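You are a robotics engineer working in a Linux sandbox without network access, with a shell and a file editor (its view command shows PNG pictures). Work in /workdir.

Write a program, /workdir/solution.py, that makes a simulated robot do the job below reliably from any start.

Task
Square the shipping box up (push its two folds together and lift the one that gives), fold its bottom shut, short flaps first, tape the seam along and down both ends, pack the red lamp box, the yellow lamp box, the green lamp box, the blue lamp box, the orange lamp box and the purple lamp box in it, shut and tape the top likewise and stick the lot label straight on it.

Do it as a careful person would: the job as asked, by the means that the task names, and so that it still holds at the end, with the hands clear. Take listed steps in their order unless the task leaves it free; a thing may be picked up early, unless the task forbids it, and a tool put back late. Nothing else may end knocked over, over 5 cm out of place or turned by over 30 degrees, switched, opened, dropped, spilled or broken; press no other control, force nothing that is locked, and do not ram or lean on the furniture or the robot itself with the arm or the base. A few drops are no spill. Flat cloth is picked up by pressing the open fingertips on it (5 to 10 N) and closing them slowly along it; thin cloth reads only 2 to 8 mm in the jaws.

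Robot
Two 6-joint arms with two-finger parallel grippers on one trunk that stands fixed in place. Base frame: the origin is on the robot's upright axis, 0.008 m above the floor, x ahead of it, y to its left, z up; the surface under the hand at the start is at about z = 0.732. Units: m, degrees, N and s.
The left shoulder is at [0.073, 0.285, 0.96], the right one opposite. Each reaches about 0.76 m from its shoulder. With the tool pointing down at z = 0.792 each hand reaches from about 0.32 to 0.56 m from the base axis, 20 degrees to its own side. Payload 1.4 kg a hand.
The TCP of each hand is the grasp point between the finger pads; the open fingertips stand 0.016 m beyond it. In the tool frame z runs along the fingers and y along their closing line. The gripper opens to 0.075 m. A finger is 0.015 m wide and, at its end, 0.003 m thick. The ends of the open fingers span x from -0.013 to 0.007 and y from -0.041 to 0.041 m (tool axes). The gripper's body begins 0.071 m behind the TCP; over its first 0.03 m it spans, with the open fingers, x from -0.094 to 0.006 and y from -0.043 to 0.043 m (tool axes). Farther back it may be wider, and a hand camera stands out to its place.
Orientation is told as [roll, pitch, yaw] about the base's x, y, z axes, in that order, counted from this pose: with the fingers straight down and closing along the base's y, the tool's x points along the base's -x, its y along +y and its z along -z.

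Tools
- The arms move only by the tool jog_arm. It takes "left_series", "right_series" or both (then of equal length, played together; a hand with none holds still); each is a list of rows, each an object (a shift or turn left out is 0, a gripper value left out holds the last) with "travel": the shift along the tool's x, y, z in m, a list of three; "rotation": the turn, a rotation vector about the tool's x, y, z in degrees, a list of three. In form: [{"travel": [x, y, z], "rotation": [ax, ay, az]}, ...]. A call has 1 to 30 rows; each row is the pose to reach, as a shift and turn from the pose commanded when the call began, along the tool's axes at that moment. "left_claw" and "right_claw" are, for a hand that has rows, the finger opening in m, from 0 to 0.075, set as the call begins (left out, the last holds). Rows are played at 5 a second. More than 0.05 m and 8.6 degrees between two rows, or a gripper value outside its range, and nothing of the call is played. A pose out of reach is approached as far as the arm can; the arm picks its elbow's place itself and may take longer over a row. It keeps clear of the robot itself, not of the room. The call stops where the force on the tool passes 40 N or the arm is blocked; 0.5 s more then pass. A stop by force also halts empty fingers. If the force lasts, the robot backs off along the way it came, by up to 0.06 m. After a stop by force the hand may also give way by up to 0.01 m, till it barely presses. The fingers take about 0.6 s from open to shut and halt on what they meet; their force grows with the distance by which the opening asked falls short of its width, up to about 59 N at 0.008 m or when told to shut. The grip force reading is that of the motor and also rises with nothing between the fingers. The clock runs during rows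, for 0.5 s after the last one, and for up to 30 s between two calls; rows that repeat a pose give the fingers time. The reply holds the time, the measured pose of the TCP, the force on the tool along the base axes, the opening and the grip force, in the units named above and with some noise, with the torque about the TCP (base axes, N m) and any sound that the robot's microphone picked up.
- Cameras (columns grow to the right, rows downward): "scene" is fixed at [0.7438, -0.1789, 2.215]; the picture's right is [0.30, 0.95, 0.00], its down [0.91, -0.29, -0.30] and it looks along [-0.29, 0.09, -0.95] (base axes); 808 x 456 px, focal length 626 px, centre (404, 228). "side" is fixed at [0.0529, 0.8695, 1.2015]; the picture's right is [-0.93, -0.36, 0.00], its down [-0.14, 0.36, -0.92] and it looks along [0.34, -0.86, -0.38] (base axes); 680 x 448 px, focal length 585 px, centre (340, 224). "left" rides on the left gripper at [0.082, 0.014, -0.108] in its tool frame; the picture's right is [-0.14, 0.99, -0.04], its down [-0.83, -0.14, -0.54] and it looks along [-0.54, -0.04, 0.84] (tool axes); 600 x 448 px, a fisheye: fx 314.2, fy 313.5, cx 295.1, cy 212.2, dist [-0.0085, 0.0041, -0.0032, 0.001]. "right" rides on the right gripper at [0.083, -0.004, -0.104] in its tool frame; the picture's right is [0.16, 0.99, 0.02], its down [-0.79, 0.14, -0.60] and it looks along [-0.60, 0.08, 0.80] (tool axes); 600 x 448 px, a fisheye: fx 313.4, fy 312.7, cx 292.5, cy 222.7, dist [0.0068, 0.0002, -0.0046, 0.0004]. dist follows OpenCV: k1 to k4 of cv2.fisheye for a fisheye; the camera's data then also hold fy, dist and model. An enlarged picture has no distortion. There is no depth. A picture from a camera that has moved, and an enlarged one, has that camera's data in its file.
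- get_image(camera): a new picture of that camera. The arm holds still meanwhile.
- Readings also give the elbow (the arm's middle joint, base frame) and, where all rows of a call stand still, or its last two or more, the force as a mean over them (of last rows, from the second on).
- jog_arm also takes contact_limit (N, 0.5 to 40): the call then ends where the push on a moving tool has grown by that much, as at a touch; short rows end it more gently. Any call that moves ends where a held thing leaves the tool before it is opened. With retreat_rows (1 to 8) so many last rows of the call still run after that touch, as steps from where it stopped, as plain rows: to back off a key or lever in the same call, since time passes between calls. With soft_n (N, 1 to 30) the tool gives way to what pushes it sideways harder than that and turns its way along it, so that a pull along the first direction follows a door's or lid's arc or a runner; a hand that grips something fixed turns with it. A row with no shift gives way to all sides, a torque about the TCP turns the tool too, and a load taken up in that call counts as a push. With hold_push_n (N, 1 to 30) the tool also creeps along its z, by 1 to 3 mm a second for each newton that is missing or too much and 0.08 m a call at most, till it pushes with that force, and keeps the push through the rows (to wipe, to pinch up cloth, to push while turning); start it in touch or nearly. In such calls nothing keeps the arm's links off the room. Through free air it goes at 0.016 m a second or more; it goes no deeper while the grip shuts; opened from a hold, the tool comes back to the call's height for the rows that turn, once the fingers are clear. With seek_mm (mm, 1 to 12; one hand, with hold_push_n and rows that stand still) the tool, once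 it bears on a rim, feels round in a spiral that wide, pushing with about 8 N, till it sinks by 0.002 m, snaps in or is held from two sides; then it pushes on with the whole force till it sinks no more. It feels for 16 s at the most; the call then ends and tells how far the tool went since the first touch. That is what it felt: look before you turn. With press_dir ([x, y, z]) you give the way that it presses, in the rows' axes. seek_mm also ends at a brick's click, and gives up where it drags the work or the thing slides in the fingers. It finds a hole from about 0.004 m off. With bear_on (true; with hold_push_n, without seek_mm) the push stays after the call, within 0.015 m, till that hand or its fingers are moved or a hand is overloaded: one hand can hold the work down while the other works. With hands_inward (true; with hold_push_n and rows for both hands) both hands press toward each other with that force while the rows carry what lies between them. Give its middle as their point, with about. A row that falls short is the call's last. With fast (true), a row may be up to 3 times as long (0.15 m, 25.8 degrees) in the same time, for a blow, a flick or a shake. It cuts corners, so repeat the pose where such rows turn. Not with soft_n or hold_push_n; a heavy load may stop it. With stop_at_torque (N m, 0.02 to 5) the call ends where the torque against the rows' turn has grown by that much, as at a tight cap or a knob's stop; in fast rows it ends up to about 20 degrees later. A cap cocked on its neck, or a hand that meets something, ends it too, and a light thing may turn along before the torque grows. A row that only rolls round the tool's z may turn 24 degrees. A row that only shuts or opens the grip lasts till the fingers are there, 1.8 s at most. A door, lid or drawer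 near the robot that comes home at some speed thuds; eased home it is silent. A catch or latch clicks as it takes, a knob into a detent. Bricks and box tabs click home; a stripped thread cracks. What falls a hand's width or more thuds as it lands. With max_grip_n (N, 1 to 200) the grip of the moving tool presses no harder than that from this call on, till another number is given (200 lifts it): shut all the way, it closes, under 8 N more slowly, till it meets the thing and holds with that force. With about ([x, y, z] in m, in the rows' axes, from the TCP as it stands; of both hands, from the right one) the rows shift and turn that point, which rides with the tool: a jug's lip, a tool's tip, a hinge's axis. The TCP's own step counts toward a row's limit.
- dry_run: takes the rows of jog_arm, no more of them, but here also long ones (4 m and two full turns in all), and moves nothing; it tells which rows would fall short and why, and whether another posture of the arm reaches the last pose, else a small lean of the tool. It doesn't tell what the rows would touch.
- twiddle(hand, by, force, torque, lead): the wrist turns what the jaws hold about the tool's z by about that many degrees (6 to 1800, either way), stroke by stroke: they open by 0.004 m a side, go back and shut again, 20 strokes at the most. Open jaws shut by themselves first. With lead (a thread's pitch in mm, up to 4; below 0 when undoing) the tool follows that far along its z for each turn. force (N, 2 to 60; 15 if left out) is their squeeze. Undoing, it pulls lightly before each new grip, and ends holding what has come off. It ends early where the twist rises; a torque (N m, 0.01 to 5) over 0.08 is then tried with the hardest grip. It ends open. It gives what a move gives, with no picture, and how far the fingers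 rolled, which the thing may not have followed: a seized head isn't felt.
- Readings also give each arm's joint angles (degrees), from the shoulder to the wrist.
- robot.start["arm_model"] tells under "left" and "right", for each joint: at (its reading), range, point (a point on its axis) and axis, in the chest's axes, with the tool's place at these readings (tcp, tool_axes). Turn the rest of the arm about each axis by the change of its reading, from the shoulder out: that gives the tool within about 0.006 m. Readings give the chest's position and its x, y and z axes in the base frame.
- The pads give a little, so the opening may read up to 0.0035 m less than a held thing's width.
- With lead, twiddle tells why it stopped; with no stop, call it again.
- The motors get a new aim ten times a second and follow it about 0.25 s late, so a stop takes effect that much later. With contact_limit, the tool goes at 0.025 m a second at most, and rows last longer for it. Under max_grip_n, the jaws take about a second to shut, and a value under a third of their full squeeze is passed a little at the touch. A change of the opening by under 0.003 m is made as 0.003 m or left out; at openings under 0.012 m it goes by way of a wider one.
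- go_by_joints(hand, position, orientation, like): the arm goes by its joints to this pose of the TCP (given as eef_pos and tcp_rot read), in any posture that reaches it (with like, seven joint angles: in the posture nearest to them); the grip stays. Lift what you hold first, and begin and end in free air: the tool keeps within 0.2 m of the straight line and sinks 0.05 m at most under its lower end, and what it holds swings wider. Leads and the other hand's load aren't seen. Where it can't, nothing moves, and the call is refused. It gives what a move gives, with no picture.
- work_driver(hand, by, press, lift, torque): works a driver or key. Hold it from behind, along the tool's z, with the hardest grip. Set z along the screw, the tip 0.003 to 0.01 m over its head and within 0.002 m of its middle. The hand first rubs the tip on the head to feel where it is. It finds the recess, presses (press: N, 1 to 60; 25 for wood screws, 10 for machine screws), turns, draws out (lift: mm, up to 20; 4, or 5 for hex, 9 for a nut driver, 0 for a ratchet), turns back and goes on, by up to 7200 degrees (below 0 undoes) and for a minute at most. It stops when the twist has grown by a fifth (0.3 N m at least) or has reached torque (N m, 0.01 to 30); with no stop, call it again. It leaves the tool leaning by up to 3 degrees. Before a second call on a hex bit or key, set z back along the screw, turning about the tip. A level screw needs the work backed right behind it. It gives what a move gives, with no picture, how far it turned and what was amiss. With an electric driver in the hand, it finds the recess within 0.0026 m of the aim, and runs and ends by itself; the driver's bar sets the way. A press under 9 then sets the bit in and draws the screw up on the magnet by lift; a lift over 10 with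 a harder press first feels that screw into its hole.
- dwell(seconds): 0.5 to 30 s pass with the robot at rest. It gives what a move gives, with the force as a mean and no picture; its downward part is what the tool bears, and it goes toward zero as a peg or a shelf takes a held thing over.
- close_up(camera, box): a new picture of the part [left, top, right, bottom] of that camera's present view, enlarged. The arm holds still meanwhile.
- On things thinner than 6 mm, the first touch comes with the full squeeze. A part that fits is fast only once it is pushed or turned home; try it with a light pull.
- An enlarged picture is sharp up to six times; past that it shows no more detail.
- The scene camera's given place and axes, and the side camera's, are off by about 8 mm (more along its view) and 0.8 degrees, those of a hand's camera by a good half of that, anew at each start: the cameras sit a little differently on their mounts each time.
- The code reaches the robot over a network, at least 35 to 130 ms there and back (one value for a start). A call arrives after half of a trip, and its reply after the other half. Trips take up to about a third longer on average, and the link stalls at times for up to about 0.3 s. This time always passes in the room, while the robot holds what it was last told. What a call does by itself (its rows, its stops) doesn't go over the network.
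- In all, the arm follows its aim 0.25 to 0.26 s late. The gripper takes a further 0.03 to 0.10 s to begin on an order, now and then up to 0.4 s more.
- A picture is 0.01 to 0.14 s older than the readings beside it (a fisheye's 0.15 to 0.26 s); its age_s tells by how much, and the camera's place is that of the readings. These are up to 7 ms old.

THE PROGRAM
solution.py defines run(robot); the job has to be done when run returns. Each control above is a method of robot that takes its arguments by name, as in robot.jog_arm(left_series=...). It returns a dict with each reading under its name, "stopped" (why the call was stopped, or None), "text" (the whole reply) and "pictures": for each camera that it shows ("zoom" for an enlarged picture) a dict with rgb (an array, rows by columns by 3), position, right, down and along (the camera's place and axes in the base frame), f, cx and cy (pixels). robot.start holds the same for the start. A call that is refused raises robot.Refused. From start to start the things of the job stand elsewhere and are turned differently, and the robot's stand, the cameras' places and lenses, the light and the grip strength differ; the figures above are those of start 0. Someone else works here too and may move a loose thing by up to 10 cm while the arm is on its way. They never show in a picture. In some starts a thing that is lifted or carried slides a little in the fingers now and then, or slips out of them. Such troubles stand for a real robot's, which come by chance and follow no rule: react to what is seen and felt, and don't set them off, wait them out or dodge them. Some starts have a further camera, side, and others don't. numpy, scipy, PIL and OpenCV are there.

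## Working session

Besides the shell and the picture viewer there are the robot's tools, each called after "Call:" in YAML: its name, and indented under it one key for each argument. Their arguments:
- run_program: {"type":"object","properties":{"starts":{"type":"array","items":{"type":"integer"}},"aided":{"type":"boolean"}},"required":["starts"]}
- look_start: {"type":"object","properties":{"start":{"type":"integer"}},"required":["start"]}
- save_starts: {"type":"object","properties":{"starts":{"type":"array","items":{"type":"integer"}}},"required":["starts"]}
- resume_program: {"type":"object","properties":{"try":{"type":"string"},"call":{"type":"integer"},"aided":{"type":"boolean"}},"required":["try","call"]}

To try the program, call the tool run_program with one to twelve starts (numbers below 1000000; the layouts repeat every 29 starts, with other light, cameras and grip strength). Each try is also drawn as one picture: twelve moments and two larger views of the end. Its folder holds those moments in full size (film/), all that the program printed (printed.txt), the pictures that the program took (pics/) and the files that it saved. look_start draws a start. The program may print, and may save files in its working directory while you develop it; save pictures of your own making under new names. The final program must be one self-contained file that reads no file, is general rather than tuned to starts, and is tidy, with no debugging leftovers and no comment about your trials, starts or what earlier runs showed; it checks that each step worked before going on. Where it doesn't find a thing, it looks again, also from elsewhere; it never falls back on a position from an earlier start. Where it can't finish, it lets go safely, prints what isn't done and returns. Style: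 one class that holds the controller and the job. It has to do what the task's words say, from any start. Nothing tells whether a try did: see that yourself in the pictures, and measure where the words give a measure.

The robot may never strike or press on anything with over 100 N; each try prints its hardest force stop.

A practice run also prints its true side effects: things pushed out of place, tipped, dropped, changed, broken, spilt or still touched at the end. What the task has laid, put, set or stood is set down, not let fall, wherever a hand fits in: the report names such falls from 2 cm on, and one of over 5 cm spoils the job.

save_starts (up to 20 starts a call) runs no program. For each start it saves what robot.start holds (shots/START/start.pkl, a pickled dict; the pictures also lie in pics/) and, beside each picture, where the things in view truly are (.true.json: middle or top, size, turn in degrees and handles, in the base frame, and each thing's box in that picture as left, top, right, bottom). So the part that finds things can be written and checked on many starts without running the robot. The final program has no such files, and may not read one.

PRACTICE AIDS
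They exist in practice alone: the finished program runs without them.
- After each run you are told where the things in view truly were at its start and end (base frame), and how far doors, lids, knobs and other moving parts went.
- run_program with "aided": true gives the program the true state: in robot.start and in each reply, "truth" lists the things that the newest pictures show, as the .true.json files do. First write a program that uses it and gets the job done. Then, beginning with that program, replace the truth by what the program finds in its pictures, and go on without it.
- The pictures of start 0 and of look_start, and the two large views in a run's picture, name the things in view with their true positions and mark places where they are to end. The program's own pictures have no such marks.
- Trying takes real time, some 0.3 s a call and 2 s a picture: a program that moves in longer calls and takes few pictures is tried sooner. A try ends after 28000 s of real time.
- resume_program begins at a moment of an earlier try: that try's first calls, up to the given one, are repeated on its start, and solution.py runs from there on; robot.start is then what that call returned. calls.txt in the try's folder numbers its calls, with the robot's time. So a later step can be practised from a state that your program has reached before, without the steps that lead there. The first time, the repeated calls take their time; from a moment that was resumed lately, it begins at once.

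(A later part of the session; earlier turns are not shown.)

View /tmp/end155.png

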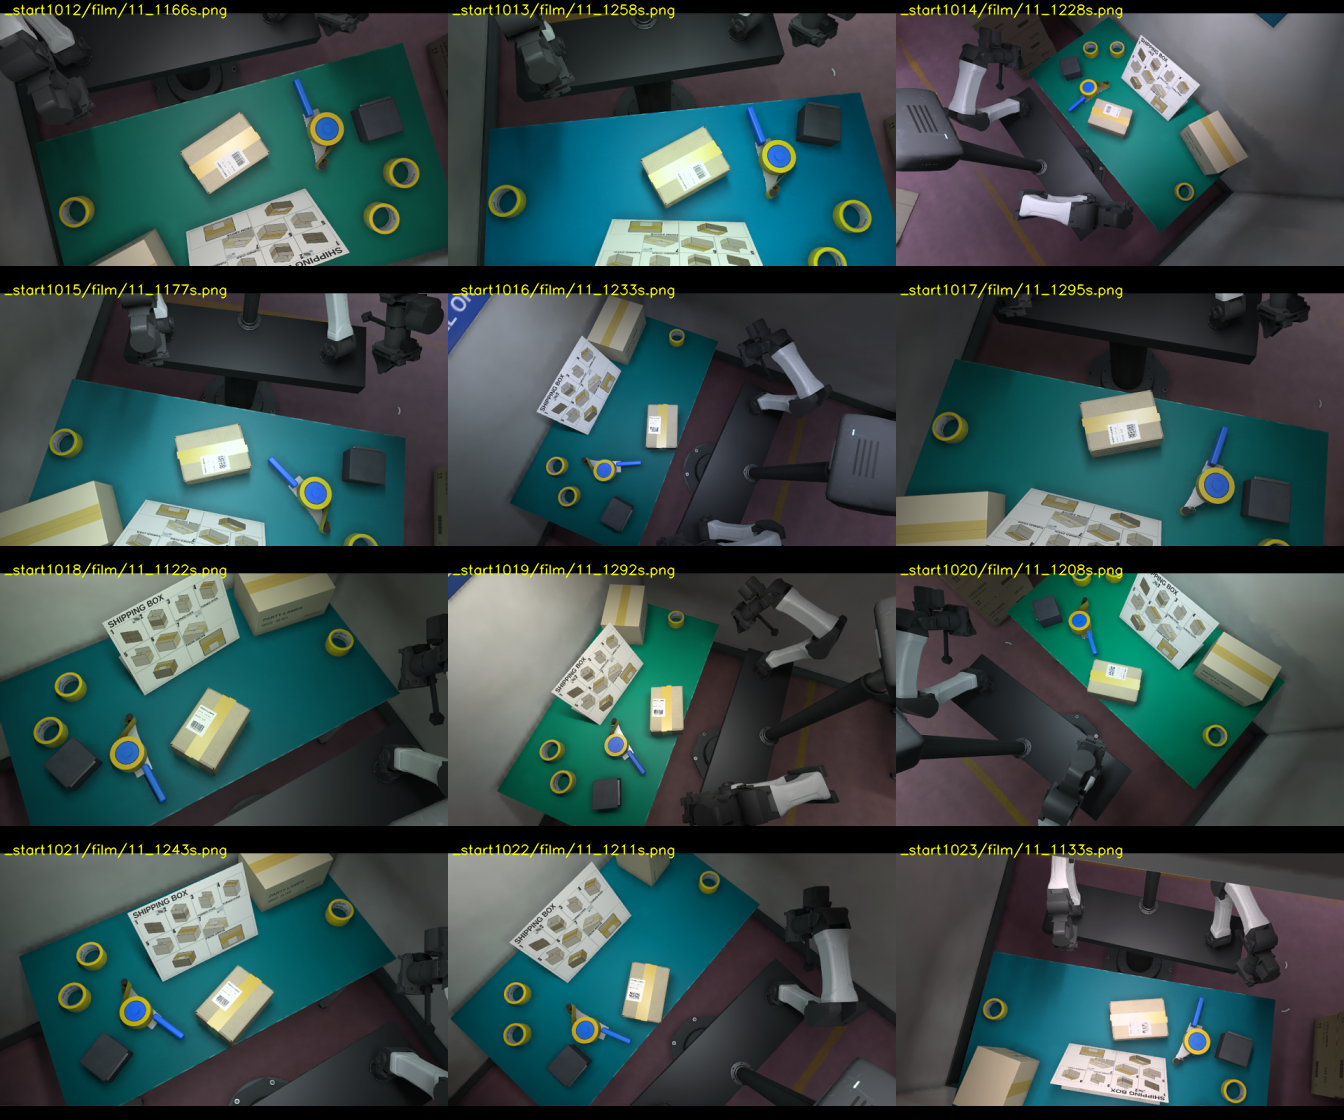

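View /tmp/endz155.png

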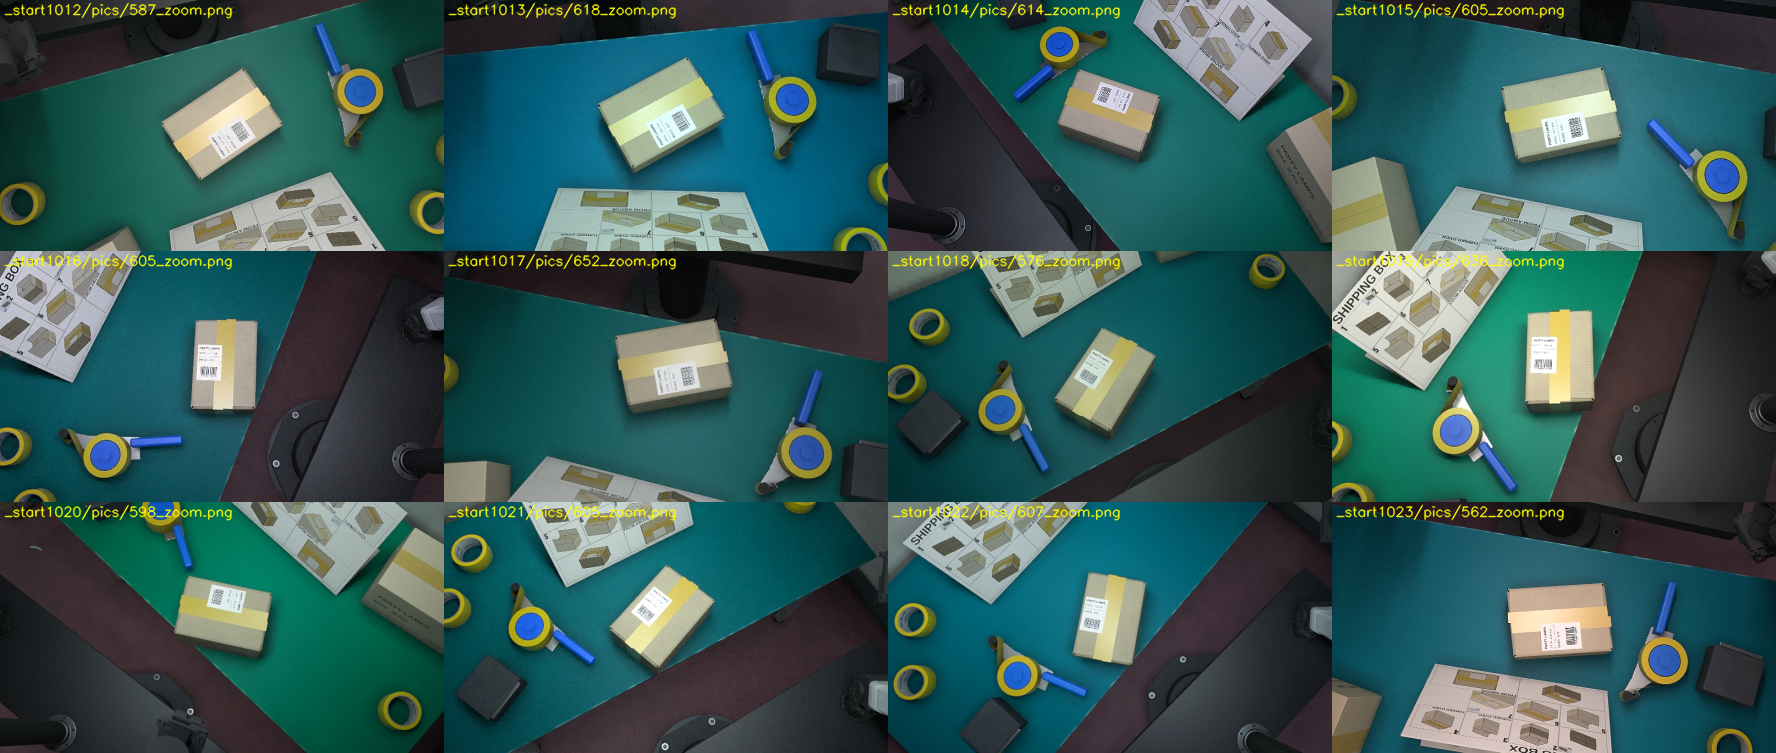

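```bash
cd /workdir; for d in runs/155*; do echo -n "$(basename $d | cut -c10-) "; awk '{c=$4; s=(c=="jog_arm")?"":(c=="dwell")?"d":(c=="close_up")?"Z":(c=="get_image")?"I":(c=="go_by_joints")?"G":"?"; if(c=="jog_arm"){n++} else {if(n>0){printf "%d",n}; n=0; printf "%s",s}} END{print ""}' $d/calls.txt; echo; done; grep -n "def \|print(" solution.py | sed -n 1,220p
```

```text
1012 G1G1IZZ1dI1dI1dI1dI1dI1dI1dI1dI2dI1dI1dI1dI1dI1dI1dI1dI1ZZZZZZZZZ2I9dI2dI3dI5dI11dI11ZZ6ZZ11d4Z1Z8Z1Z1Z3Z1Z2Z1Z2Z2Z3Z2Z3Z1Z1dI2dI4dIZ17Z2dIZ19dI6Z8ZIZ2Z6ZZ1dI5dI1dI5Z6Z1dI6Z6Z1dI5Z6Z1dI5Z6Z1dI6Z6Z1dI5Z8Z6Z1Z1Z3Z1Z2Z1Z2Z2Z3Z2Z3Z1Z1dI2dI4dIZ17Z3dIZ18dI5dI2dI3dI5ZZZ1Z3Z1ZZ13ZZ

1013 G1G1IZZ1dI1dI1dI1dI1dI1dI1dI1dI2dI1dI1dI1dI1dI1dI1dI1dI1ZZZZZZZZZ2I9dI2dI2dI5dI11dI10dI11ZZ6ZZ11d2G1G1Z2ZZ6ZZ8d4Z1Z8Z1Z1Z3Z1Z2Z1Z2Z2Z3Z2Z3Z1Z1dI4dI4dIZ17Z2dIZ18dI6Z8ZIZ2Z6ZZ1dI5Z6Z1dI5Z6Z1dI5Z6Z1dI6Z6Z1dI6Z6Z1dI5Z8Z6Z1Z1Z3Z1Z2Z1Z2Z2Z3Z2Z3Z1Z1dI4dI4dIZ15Z2dIZ17dI5dI2dI3dI5ZZZ1Z3Z1ZZ13ZZ

1014 G1G1IZZ1dI1dI1dI1dI1dI1dI1dI1dI2dI1dI1dI1dI1dI1dI1dI1dI1ZZZZZ1Z1dI1dI1dI1dI2dI2dIZZZZ2I9dI2dI3dI6ZZ6ZZ13d4Z1Z8Z1Z1Z3Z1Z2Z1Z2Z2Z3Z2Z3Z1Z1dI2dI3dI5dI2dI5dIZ17Z2dIZ19dI6Z8ZIZ2Z6ZZ1dI5Z6Z1Z1dI1dI5Z6Z1dI5Z6Z1dI6Z6Z1dIZ1Z7Z6Z1dI5Z8Z6Z1Z1Z3Z1Z2Z1Z2Z2Z3Z2Z3Z1Z1dI2dI5dIZ15Z2dIZ18dI6Z6Z1dI2dI3dI5ZZZ1Z3Z1ZZ8dG3G1ZZ

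1015 G1G1IZZ1dI1dI1dI1dI1dI1dI1dI1dI2dI1dI1dI1dI1dI1dI1dI1dI1ZZZZZZZZZ2I9dI2dI4dI6ZZ6Z2ZZ11d4Z1Z8Z1Z1Z3Z1Z2Z1Z2Z2Z3Z2Z3Z1Z1dI2dI4dI3dI5dI4dI4dIZ17Z2dIZ18dI6Z8ZIZ2Z6ZZ1dI5Z6Z1dI6Z6Z1dI5Z6Z1dI6Z6Z1dI6Z6Z1dI5Z8Z6Z1Z1Z3Z1Z2Z1Z2Z2Z3Z2Z3Z1Z1dI4dI2dI5dI2dI4dIZ15Z3dIZ17dI6Z6Z1dI2dI3dI5ZZZ1Z3Z1ZZ12ZZ

1016 G1G1IZZ1dI1dI1dI1dI1dI1dI1dI1dI2dI1dI1dI1dI1dI1dI1dI1dI1ZZZZZZZZZ2I9dI2dI3dI6ZZ6ZZ11d4Z1Z8Z1Z1Z3Z1Z2Z1Z2Z2Z3Z2Z3Z1Z1dI2dI4dIZ17Z2dIZ18dI6Z8ZIZ2Z6ZZ1dI5Z6Z1dI5Z6Z2dI11dI9dI6Z6Z1dI9dI6Z6Z1dI1dI7Z6Z1dI6Z8Z6Z1Z1Z3Z1Z2Z1Z2Z2Z3Z2Z3Z1Z1dI3dI4dIZ15Z3dIZ17dI6Z6Z1dI2dI4dI5ZZZ1Z3Z1ZZ12ZZ

1017 G1G1IZZ1dI1dI1dI1dI1dI1dI1dI1dI2dI1dI1dI1dI1dI1dI1dI1dI1ZZZZZZZZZ2I9dI2dI4dI6ZZ6ZZ12d4Z1Z8Z1Z1Z3Z1Z2Z1Z2Z2Z3Z2Z3Z1Z1dI2dI4dI3dI5dI2dI4dI3dI5dI2dI4dIZ17Z3dIZ19dI6Z8ZIZ2Z6ZZ1dI5Z6Z1dI6Z6Z1dI5Z6Z1dI5Z6Z1dI9dI6Z6Z1dI1dI10dI6Z8Z6Z1Z1Z3Z1Z2Z1Z2Z2Z3Z2Z3Z1Z1dI2dI4dI3dI5dI3dI4dIZ17Z2dIZ19dI5dI3dI3dI5ZZZ1Z3Z1ZZ12ZZ

1018 G1G1IZZ1dI1dI1dI1dI1dI1dI1dI1dI2dI1dI1dI1dI1dI1dI1dI1dI1ZZZZZZZZZ2I9dI2dI3dI6ZZ2ZZ2ZZ2ZZ6Z2ZZ2ZZ12d4Z1Z8Z1Z1Z3Z1Z2Z1Z2Z2Z3Z2Z3Z1Z1dI2dI4dIZ17Z2dIZ19dI6Z8ZIZ2Z6ZZ1dI5Z6Z1Z1dI5Z6Z1Z1dI5Z6Z1dI6Z6Z1dI6Z6Z1Z1dI5Z8Z6Z1Z1Z3Z1Z2Z1Z2Z2Z3Z2Z3Z1Z1dI2dI4dIZ15Z2dIZ18dI5dI2dI3dI5ZZZ1Z3Z1ZZ13ZZ

1019 G1G1IZZ1dI1dI1dI1dI1dI1dI1dI1dI2dI1dI1dI1dI1dI1dI1dI1dI1ZZZZZZZZZ2I9dI2dI3dI5dI10dI11ZZ6Z2ZZ11d4Z1Z8Z2Z6Z1Z1Z3Z1Z2Z1Z2Z2Z2Z3Z2Z3Z1Z1dI2dI4dIZ17Z2dIZ19dI6Z8ZIZ2Z6ZZ1dIZ10dI5Z6Z1dI4Z6Z1Z1dI6Z6Z1Z1dI9dI5Z6Z1Z1dI6Z6Z1dIZ1Z10dI6Z8Z6Z1Z1Z3Z1Z2Z1Z2Z2Z3Z2Z3Z1Z1dI2dI4dIZ15Z2dIZ18dI5dI2dI4dI5ZZZ1Z3Z1ZZ12ZZ

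1020 G1G1IZZ1dI1dI1dI1dI1dI1dI1dI1dI2dI1dI1dI1dI1dI1dI1dI1dI1ZZZZZZZZZ2I9dI2dI3dI6ZZ6Z2ZZ11d4Z1Z8Z2Z6Z1Z1Z3Z1Z2Z1Z2Z2Z3Z2Z3Z1Z1dI2dI4dIZ17Z2dIZ18dI6Z8ZIZ2Z6ZZ1dI9dI6Z6Z1dI6Z6Z1dI5Z6Z1dI6Z6Z1dI5Z6Z1dI5Z8Z6Z1Z1Z3Z1Z2Z1Z2Z2Z3Z2Z3Z1Z1dI2dI4dIZ15Z3dIZ17dI6Z6Z1dI1dI4dI1dI3dI5dI5ZZZ1Z3Z1ZZ12ZZ

1021 G1G1IZZ1dI1dI1dI1dI1dI1dI1dI1dI2dI1dI1dI1dI1dI1dI1dI1dI1ZZZZZZZZZ2I9dI2dI3dI6ZZ2ZZ6ZZ12d4Z1Z8Z2Z6Z1Z1Z3Z1Z2Z1Z2Z2Z3Z2Z3Z1Z1dI2dI4dIZ17Z2dIZ18dI6Z8ZIZ2Z6ZZ1dI6Z6Z1dI6Z6Z1Z1dI6Z6Z1dI6Z6Z1dI9dI6Z6Z1dI10dI5Z8Z6Z1Z1Z3Z1Z2Z1Z2Z2Z3Z2Z3Z1Z1dI2dI4dIZ15Z2dIZ17dI6Z6Z1dI2dI3dI5ZZZ1Z3Z1ZZ12ZZ

1022 G1G1IZZ1dI1dI1dI1dI1dI1dI1dI1dI2dI1dI1dI1dI1dI1dI1dI1dI1ZZZZZZZZZ2I9dI2dI4dI6ZZ6Z2ZZ12d4Z1Z8Z1Z1Z3Z1Z2Z1Z2Z2Z3Z2Z3Z1Z1dI2dI4dIZ17Z2dIZ18dI6Z8ZIZ2Z6ZZ1dI5Z6Z1dI6Z6Z1dI5Z6Z1dI1dIZ1dI1dI11dI6Z6Z1dI6Z6Z2dI1dI11dI5Z8Z6Z1Z1Z3Z1Z2Z1Z2Z2Z3Z2Z3Z1Z1dI3dI4dIZ15Z3dIZ17dI6Z6Z1dI2dI3dI5ZZZ1Z3Z1ZZ12ZZ

1023 G1G1IZZ1dI1dI1dI1dI1dI1dI1dI1dI2dI1dI1dI1dI1dI1dI1dI1dI1ZZZZZZZZZ2I9dI2dI3dI6ZZ6ZZ11d4Z1Z8Z1Z1Z3Z1Z2Z1Z2Z2Z3Z2Z3Z1Z1dI2dI4dIZ17Z2dIZ19dI6Z8ZIZ2Z6ZZ1dI6Z6Z1dI1dI5Z6Z1dI5Z6Z1dI4Z6Z1dI6Z6Z1dI9dI4Z8Z6Z1Z1Z3Z1Z2Z1Z2Z2Z3Z2Z3Z1Z1dI2dI5dIZ15Z3dIZ18dI5dI2dI3dI5ZZZ1Z3Z1ZZ12ZZ

59:def vec(*values):
63:def unit(v):
67:def mix(angle, first, second):
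72:def spin(rotation_vector):
76:def unspin(R):
80:def frame(z, y):
87:def wrap(angle, period=360):
91:def heading(v):
95:def angle_about(first, second, axis):
99:def aim(p, R, force=ZERO, at=None):
104:def shifted(goal, by):
109:def alike(first, second, distance=0.015, angle=12):
113:def title(name):
117:def corners(block):
122:def rod(start, end, radius):
128:def wire(blocks):
139:def block_gap(balls, block):
146:def ball_gap(balls, others):
156:    def __init__(self, robot):
191:    def read_arm(self, hand):
208:    def chain(self, hand, q):
224:    def joints_for(self, hand, p, R):
244:    def errors(self, hand, q):
250:    def posture(self, hand, pose):
258:    def pose_at(self, hand, q):
264:    def read_pose(self, hand):
268:    def joints(self, hand):
271:    def pose(self, hand):
274:    def above_aim(self, hand):
277:    def opening(self, hand):
280:    def give(self, hand, q, goal):
289:    def command(self, hand, goal):
296:            def miss(trial):
303:    def room(self, hand, goal):
310:    def leaned(self, hand, goal, axis, angles):
322:    def balls(self, hand, q, claw=None, loaded=True):
346:    def on_map(field, points):
350:    def gaps(self, balls, ignore=()):
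359:    def gap(self, balls, ignore=()):
362:    def clearances(self, hand, q, ignore=(), claw=None, touch=()):
377:    def clearance(self, hand, q, *options):
380:    def ease(self, hand, aims, ignore=(), claw=None, touch=("table",)):
388:    def ease_of_both(self, steps, ignore):
393:    def call(self, tool, **arguments):
401:    def expect(condition, trouble):
406:    def insist(attempt, trouble, times=3):
414:    def take_measured_as_commanded(self, hand):
419:    def play(self, rows, claws=None, jolts=0, pace=1, **options):
454:    def fall_short(self, hands, by):
464:    def recover(self, reached, lags):
476:    def bears(self, hand):
479:    def check_loads(self):
485:    def between(self, ways, step, turn, starts=None):
500:    def move(self, ways, step=0.015, turn=6, claws=None):
507:    def move_both(self, steps, step=0.01, turn=4):
510:    def grip(self, hand, claw, force=200):
515:    def route(self, hand, start, end, margin=0.02):
523:        def free(a, b):
529:        def raised(which, lift, share):
557:    def outreach(self, hand, q):
562:    def travel(self, hand, goal, claw=None):
575:    def fall_in_step(self, hand):
588:    def stand_back(self, hand, points=None):
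607:    def mount_of(self, camera, picture):
616:    def camera_pose(self, camera, q=None):
625:    def view_of(self, camera, picture):
632:    def project(self, view, points):
642:    def look(self, camera, points=None):
657:    def sample(image, pixels):
663:    def smooth(view):
667:    def tint(rgb):
671:    def likeness(self, view, colour, tolerance, darkest=0.3):
678:    def hues(self, view):
684:    def hue_likeness(self, view, name, palest=0.33):
692:    def only_hue(self, view, name):
695:    def shaded_card(self, view):
701:    def scale(self, view, point):
705:    def paper(self, view, point):
711:    def small_patches(self, view, likeness, point):
717:    def unhidden(self, view):
732:    def outline(self, view, solids, spacing=5):
760:    def edges(self, view, likeness, solids, reach):
784:    def misfit(self, edges, solids):
788:    def fit(self, views, likenesses, shape, guess, spreads, reaches=(16, 8, 4)):
796:            def misses(trial):
805:    def search(self, view, likeness, shape, guess, reach, yaws, depth=0):
836:    def patch(centre, half_x, half_y, cell=0.005):
844:    def carton(centre, R, corner=90, upper=(0, 0, 0, 0), lower=(0, 0, 0, 0)):
861:    def lying_carton(self, x, y, yaw, corner=2):
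867:    def flat_faces(self, place):
873:    def lying_gun(self, place):
878:    def gun_faces(p, R):
885:    def gun_blocks(p, R):
890:    def lamp_block(self, place):
896:    def label_block(self, place):
899:    def feeder_block(self, place):
903:    def standing_box(self, place, flaps=None):
910:    def viewpoints(self, hand, points, count, farthest=0.42, facing=Z):
932:    def card_likeness(self, view, points):
941:    def adjust(self, views, place):
943:        def shape(numbers):
958:    def calibrate(self):
978:    def feel_table(self, hand):
996:    def learn_card_colour(self, view):
1002:    def spot_carton(self, view, guess, reach):
1004:        def shape(place):
1014:    def spot_box(self, view, guess, reach):
1016:        def shape(numbers):
1025:    def spot_gun(self, view, guess, reach):
1026:        def shape(place):
1033:    def spot_label(self, view, guess, reach):
1034:        def shape(place):
1042:    def fit_lamp(self, name, view, guess, reach, tipped):
1044:        def top(place):
1061:    def spot_lamp(self, name, view, guess, reach):
1066:    def looks(self, hand, area, near):
1078:    def locate(self, name, hand, guess=None, reach=0.13, near=False):
1090:    def follow_box(self):
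1100:    def approach(self, name, aims_at, claw=0, near=False):
1116:    def things_moved(self):
1126:    def note(self, name, place):
1143:    def map_table(self, views):
1145:        def distances(mask):
1148:        def wide_parts(mask, *size):
1171:    def survey(self):
1189:    def choose(self, score, bounds, rounds=15, crowd=8):
1194:    def lower_hand(self, name, hand, goal, claw, tilts):
1196:        def tilted(tilt, up=0):
1211:    def take(self, name, hand, best_hold, width, play, force, tilts=(0,)):
1235:    def grasp(self, name, place, hold, up=0):
1240:    def bear(self, name, hand, hold):
1251:    def slid(faces, slide):
1255:    def seat(self, view, spreads):
1263:    def learn_seat(self):
1270:    def present_hold(self):
1279:    def release(self, hand, claw):
1286:    def set_down(self, hand, place, claw):
1299:    def gun_holds(for_taping):
1305:    def gun_ease(self, place, hold):
1308:    def take_gun(self, hold):
1311:    def shifting(self, place):
1316:    def shift_gun(self, place):
1320:    def parking_place(self, needed=None):
1322:        def place_of(numbers):
1326:        def score(numbers):
1351:    def lay_gun_ready(self, hold):
1359:    def put_gun_back(self):
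1374:    def fold_aims(self, place, points, tilts=(28, 15), squeeze=0, down=0, across=0):
1382:    def opening_aims(self, place, rise, tip):
1393:    def lift_aim(crease, yaw, pitch, skew, depth=0.047):
1398:    def upper_crease(self, place):
1403:    def lift_ease(self, place, pitch, skew):
1408:    def sliding_way(start, end):
1412:    def squaring_ease(self, place):
1424:    def reach_folds(self, plan):
1442:    def slide_carton(self, end):
1444:        def hold_of(numbers):
1447:        def score(numbers):
1464:    def folds_held(self, place):
1468:    def touch_right_fold(self, place, height):
1470:        def aims(out, up, squeeze=0):
1485:    def crack_open(self, place, gape):
1487:        def apart():
1508:    def squaring_place(self):
1516:    def gape(self):
1521:    def square_up(self):
1545:    def pinch_flap(self):
1547:        def pinch(place, back=0):
1560:    def stand_up(self):
1582:    def on_box(self, goal, place=None):
1588:    def work(self, ways, step=0.01, turn=6, claws=None):
1592:    def fold(self, ways, flaps, highest=0.008, step=0.01):
1602:    def slant(flap, slope, skew):
1608:    def on_edge(self, flap, angle, force, up=0):
1614:    def on_face(self, flap, angle, force, slope, skew, up=0):
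1619:    def bar(lean, force, along=0.02, up=0.002, swing=0):
1624:    def short_stroke(self, flap, firm=1, bent=False):
1631:    def flap_strokes(self):
1633:        def wing(angle, tilt, force=0, at=0, off=ZERO):
1653:    def keep_box_at(self, place, play=0.027):
1657:    def crease_short_flap(self, hand, flap, place):
1672:    def hold_short_flaps(self, strokes, place):
1682:    def shut_flaps(self):
1705:    def tape_strokes(self, hold, skew=0):
1710:        def roller(along, up, lean, force=ZERO, across=0):
1714:        def astride(out, up, force=ZERO):
1718:        def lifted(lean, *off):
1742:    def taping_ease(self, place, hold):
1744:        def commanded(hand, goal):
1759:    def work_place(self):
1761:        def score(numbers):
1777:    def nudge_box(self):
1779:        def ease(by):
1794:    def unroll(self, ways):
1800:    def roller_miss(self):
1805:    def roller_height(self):
1809:    def aligned_strokes(self, up=0):
1811:        def shape(shift):
1824:    def roll_on_wall(self, way, holding):
1829:        def ramp(goal, shares):
1846:    def bring_gun(self, hold):
1860:    def take_gun_back(self):
1864:    def tape_right_end(self, hold):
1884:    def hold_right_end(self, strokes):
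1891:    def tape_left_end(self):
1903:    def cut_tape(self, strokes):
1912:    def lay_strip(self):
1914:        def ease(hold):
1943:    def end_aims(self, place, across, up, squeeze=0, out=0, down=0):
1951:    def clasp_box(self, across, up, squeeze):
1959:    def leave_box(self, place, across, up):
1967:    def slide_box(self, end):
1972:    def stands_open(self):
1979:    def turn_over(self):
2000:    def lamp_holds(height, leans):
2005:    def lamp_ease(self, name, place, hold, ignore=()):
2008:    def best_lamp_hold(self, name, ignore=()):
2010:        def score(hold):
2018:    def take_lamp(self, name):
2023:    def set_lamp_down(self, name, hold, rightward=0):
```

```bash
cd /workdir; sed -n 393,484p solution.py; sed -n 575,606p solution.py; sed -n 1194,1298p solution.py
```

```text
    def call(self, tool, **arguments):
        reply = getattr(self.robot, tool)(**arguments)
        if "left_eef_pos" in reply:
            self.reply = reply
        self.heard += str(reply.get("heard", "")).replace(",", " ").split()
        return reply

    @staticmethod
    def expect(condition, trouble):
        if not condition:
            raise RuntimeError(trouble)

    @staticmethod
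    def insist(attempt, trouble, times=3):
        """Repeats an attempt till it gives a result."""
        for _ in range(times):
            result = attempt()
            if result:
                return result
        raise RuntimeError(trouble)

    def take_measured_as_commanded(self, hand):
        arm, q = self.arms[hand], self.joints(hand)
        arm.goal, arm.in_step = self.pose(hand), False
        arm.commanded = q + self.bears(hand) * self.give(hand, q, arm.goal)

    def play(self, rows, claws=None, jolts=0, pace=1, **options):
        """Plays joint commands, as many for one hand as for the other. After so many stops by force, it still goes on."""
        rows = {hand: np.vstack([self.arms[hand].commanded, q]) for hand, q in rows.items()}
        pieces = 1
        for hand, q in rows.items():
            p, R = self.chain(hand, np.linspace(q[:-1], q[1:], 11))[2:]
            shifts = np.linalg.norm(np.diff(p, axis=0), axis=2)
            turns = np.degrees(np.linalg.norm(np.diff(R, axis=0), axis=(2, 3))) / np.sqrt(2)
            pieces = np.maximum(pieces, np.ceil(10 / pace * np.maximum(shifts / 0.045, turns / 8).max(0)))
            self.arms[hand].claw = (claws or {}).get(hand, self.arms[hand].claw)
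        rows = {hand: np.vstack([q[0], *(np.linspace(a, b, int(n) + 1)[1:] for a, b, n in zip(q, q[1:], pieces))])
                for hand, q in rows.items()}
        count = int(pieces.sum())
        for done in range(0, count, 30):
            arguments = {hand + "_claw": float(claw) for hand, claw in (claws or {}).items()}
            lags = {hand: arm.commanded - self.joints(hand) for hand, arm in self.arms.items()}
            for hand, q in rows.items():
                p, R = self.chain(hand, q[done:done + 31])[2:]
                travels = (p - TIP * R[:, :, 2] - p[0]) @ R[0] + TIP * Z
                arguments[hand + "_series"] = [{"travel": travel.tolist(), "rotation": turn.tolist()}
                                               for travel, turn in zip(travels[1:], unspin(R[0].T @ R[1:]))]
                self.arms[hand].commanded = q[done:done + 31][-1]
            reply = self.call("jog_arm", **arguments, **options)
            stopped = reply["stopped"]
            if stopped:
                row = min(int(stopped.split()[3]) if stopped.split()[3].isdigit() else 30, count - done)
                self.recover({hand: q[done + max(0, row - 2)] for hand, q in rows.items()}, lags)
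                self.check_loads()
                jolts -= "held thing" not in stopped
                self.expect(jolts >= 0, "a move was cut short: " + stopped)
                return self.play({hand: q[done + row:] for hand, q in rows.items()}, claws, jolts, pace, **options)
            self.check_loads()
            if "out of reach" in reply["text"]:
                self.fall_short(rows, max(map(float, re.findall(r"short by ([\d.]+) m", reply["text"])), default=1))

    def fall_short(self, hands, by):
        """After rows that the robot couldn't follow, the hands go on if little is missing."""
        for hand in hands:
            self.arms[hand].in_step = False
        if by > 0.015:
            self.call("dwell", seconds=0.8)
            for hand in hands:
                self.take_measured_as_commanded(hand)
            raise RuntimeError("a pose was out of reach")

    def recover(self, reached, lags):
        """A stop makes both arms aim at where they then are, so that they sag and cease to press. This takes that into account."""
        self.call("dwell", seconds=0.8)
        for hand, arm in self.arms.items():
            arm.in_step = False
            if hand in reached:
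                arm.commanded = reached[hand] - lags[hand]
                if not self.bears(hand):
                    self.take_measured_as_commanded(hand)
            elif not any(self.fall_in_step(hand) for _ in range(2)):
                self.take_measured_as_commanded(hand)

    def bears(self, hand):
        return bool(self.arms[hand].load) and self.opening(hand) > 0.014

    def check_loads(self):
        for hand, arm in self.arms.items():
            if arm.load and arm.load.weight and not self.bears(hand):
                self.fallen, arm.load = (hand, arm.load.name), None
                raise InterruptedError(f"a thing has slipped out of the {hand} hand")

    def fall_in_step(self, hand):
        """Rows count from the pose last commanded: after a stop, this makes that pose known again. It tells whether it did."""
        arm = self.arms[hand]
        if not arm.in_step:
            q = np.clip(arm.commanded, arm.low, arm.high)
            p, R = self.chain(hand, q)[2:]
            with suppress(self.robot.Refused):
                reply = self.call("go_by_joints", hand=hand, position=(p - TIP * R[:, 2]).tolist(),
                                  orientation=Rotation.from_matrix(R @ DOWN).as_euler("xyz", degrees=True).tolist(),
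                                  like=np.insert(q, 2, 0).tolist())
                arm.commanded, arm.in_step = q, not reply["stopped"]
        return arm.in_step

    def stand_back(self, hand, points=None):
        """Folds an arm away to where it hides the least of the table, or of these points, from the scene camera."""
        if points is None:
            points = self.patch(vec(0.5, 0, self.table), 0.22, 0.55, 0.055).reshape(-1, 3)
        eye = self.camera_pose("scene")[0]
        rays = unit(np.asarray(points) - eye)
        q = np.array([(SIDE[hand] * swing, lift, bend, nod, 90, 0) for swing in range(-30, 121, 15)
                      for lift, bend, nod in ((-25, 110, 75), (-40, 112, 72), (-55, 108, 78))], float)
        gaps = self.clearance(hand, q)
        q = q[gaps >= min(0.025, gaps.max())]
        balls = self.balls(hand, q)
        misses = np.linalg.norm(np.cross(balls[:, :, None, :3] - eye, rays), axis=-1) - balls[:, :, 3:]
        hidden = (misses.min(1) < 0.02).mean(1)
        far = np.abs(q - self.joints(hand)).max(1)
        near = self.pose_at(hand, q).p[:, 1] * SIDE[hand] < 0.25
        self.travel(hand, self.pose_at(hand, q[np.argmin(hidden + 0.05 * near + far / 5000)]))

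    # ------------------------------------------------------------------ seeing

    def lower_hand(self, name, hand, goal, claw, tilts):
        """Lowers the open fingers round a thing, tilted away from what stands close. It tells how far they stay above the aim."""
        def tilted(tilt, up=0):
            R = goal.R @ spin(tilt * X)
            return aim(goal.p + 0.025 * (R - goal.R)[:, 2] + up * Z, R)

        tilt = max(tilts, key=lambda tilt: self.ease(hand, [tilted(tilt, up) for up in (0, 0.025, 0.05)], [name], claw) - abs(tilt) / 100)
        self.move({hand: [tilted(tilt, up) for up in (0.07, 0)]})
        deeper = np.clip(self.above_aim(hand) - 0.003, 0, 0.012)
        if deeper > 0.004:
            self.move({hand: [tilted(tilt, -deeper)]})
        short = self.pose(hand).p[2] - goal.p[2]
        if tilt and short < BLOCKED:
            self.grip(hand, claw - 0.016)
            self.move({hand: [shifted(goal, self.arms[hand].goal.p - tilted(tilt).p)]})
        return short

    def take(self, name, hand, best_hold, width, play, force, tilts=(0,)):
        """Tries to take a thing up, after a last look from close by. It tells the hold: the hand's pose in the thing's frame."""
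        claw = width + play
        place = self.approach(name, lambda place: {hand: self.grasp(name, place, best_hold(), 0.08)}, claw, True)
        hold = best_hold()
        short = self.lower_hand(name, hand, self.grasp(name, place, hold), claw, tilts)
        if short < BLOCKED:
            self.obstacles.pop("bump", None)
            self.grip(hand, 0, force)
            if abs(self.opening(hand) - width) < 0.007:
                hold = shifted(hold, max(0, short - 0.004) * hold.R @ self.pose(hand).R[2])
                self.bear(name, hand, hold)
                if name == "gun":
                    self.learn_seat()
                self.move({hand: [self.grasp(name, place, hold, 0.04)]})
                return hold
            self.grip(hand, claw)
        else:
            balls = self.balls(hand, self.joints(hand))[15:]
            *centre, radius = balls[np.argmin(self.gap(balls[:, None], (name, "table", "robot", "bump")))]
            self.obstacles["bump"] = [Block(centre - radius * Z, np.eye(3), np.full(3, 0.006))]
        self.move({hand: [self.grasp(name, place, hold, 0.08)]})
        return None

    def grasp(self, name, place, hold, up=0):
        """The aim of a hand that has this hold on a thing at a place on the table, or above it."""
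        p, R = {"gun": self.lying_gun, "label": self.label_block}.get(name, self.lamp_block)(place)[:2]
        return aim(p + R @ hold.p + up * Z, R @ hold.R)

    def bear(self, name, hand, hold):
        """From now on the thing moves with the hand, and so do its centre of weight and its working point."""
        weight, points = (GUN_WEIGHT, vec(GUN_CENTRE, ROLLER)) if name == "gun" else (LAMP_WEIGHT, vec(ZERO, ZERO))
        p, R = self.grasp(name, self.places[name], hold)[:2]
        balls = wire(self.obstacles.pop(name))
        balls[:, :3] = (balls[:, :3] - p) @ R
        centre, point = (points - hold.p) @ hold.R
        self.arms[hand].load = SimpleNamespace(name=name, weight=weight, centre=centre, point=point, balls=balls,
                                               hold=hold, first_hold=hold)

    @staticmethod
    def slid(faces, slide):
        """Points of the held gun after a shift and a turn about the finger pads."""
        return [(face + TIP * Z) @ spin(slide[3:]).T - TIP * Z + slide[:3] for face in faces]

    def seat(self, view, spreads):
        """How far the left hand's camera sees the gun slid in the fingers."""
        load, (p, R, _, _) = self.arms["left"].load, self.pose_at("left", view.q)
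        likeness = cv2.morphologyEx(self.only_hue(view, "blue"), cv2.MORPH_CLOSE, np.ones((9, 9)))
        slide, met = self.fit([view], [likeness], lambda slide: [p + face @ R.T for face in self.slid(load.faces, slide)],
                              load.slide, spreads, (48, 24, 12, 5))
        return slide if met > 0.4 else load.slide

    def learn_seat(self):
        """Notes how the hand's camera sees the gun sit in the fingers that have just taken it."""
        load, view = self.arms["left"].load, self.look("left")
        load.faces, load.slide = self.gun_faces(-load.hold.p @ load.hold.R, load.hold.R.T), np.zeros(6)
        for _ in range(3):
            load.faces = self.slid(load.faces, self.seat(view, (0.01, 0.005, 0.01, 3, 5, 3)))

    def present_hold(self):
        """The hold on the gun, which may have slid in the fingers."""
        load = self.arms["left"].load
        load.slide = self.seat(self.look("left"), (0.003, 0.0005, 0.0003, 0.5, 5, 1.5)) * (1, 0, 1, 0, 1, 0)
        R = load.first_hold.R @ spin(-load.slide[3:])
        load.hold = aim(load.first_hold.p - R @ self.slid([ZERO], load.slide)[0], R)
        load.centre, load.point = (vec(GUN_CENTRE, ROLLER) - load.hold.p) @ R
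        return load.hold

    def release(self, hand, claw):
        """Ceases to press on a thing that has been lowered onto something, and lets go of it."""
        arm = self.arms[hand]
        arm.load, arm.goal = None, shifted(arm.goal, max(0, self.above_aim(hand) - 0.003) * Z)
        self.move({hand: [arm.goal]})
        self.grip(hand, claw)

    def set_down(self, hand, place, claw):
        """Lowers what a hand bears till it stands at a place on the table, and lets go."""
        load = self.arms[hand].load
        hold = load.first_hold
        self.travel(hand, self.grasp(load.name, place, hold, 0.045))
        if load.name == "gun":
            hold = max(self.present_hold(), hold, key=lambda hold: min(0.6, self.gun_ease(place, hold)))
        self.move({hand: [self.grasp(load.name, place, hold, up) for up in (0.012, 0.008, 0.004, -0.001)]}, 0.01)
        self.note(load.name, place)
        self.release(hand, claw)
        self.move({hand: [self.grasp(load.name, place, hold, 0.08)]})

    @staticmethod
```

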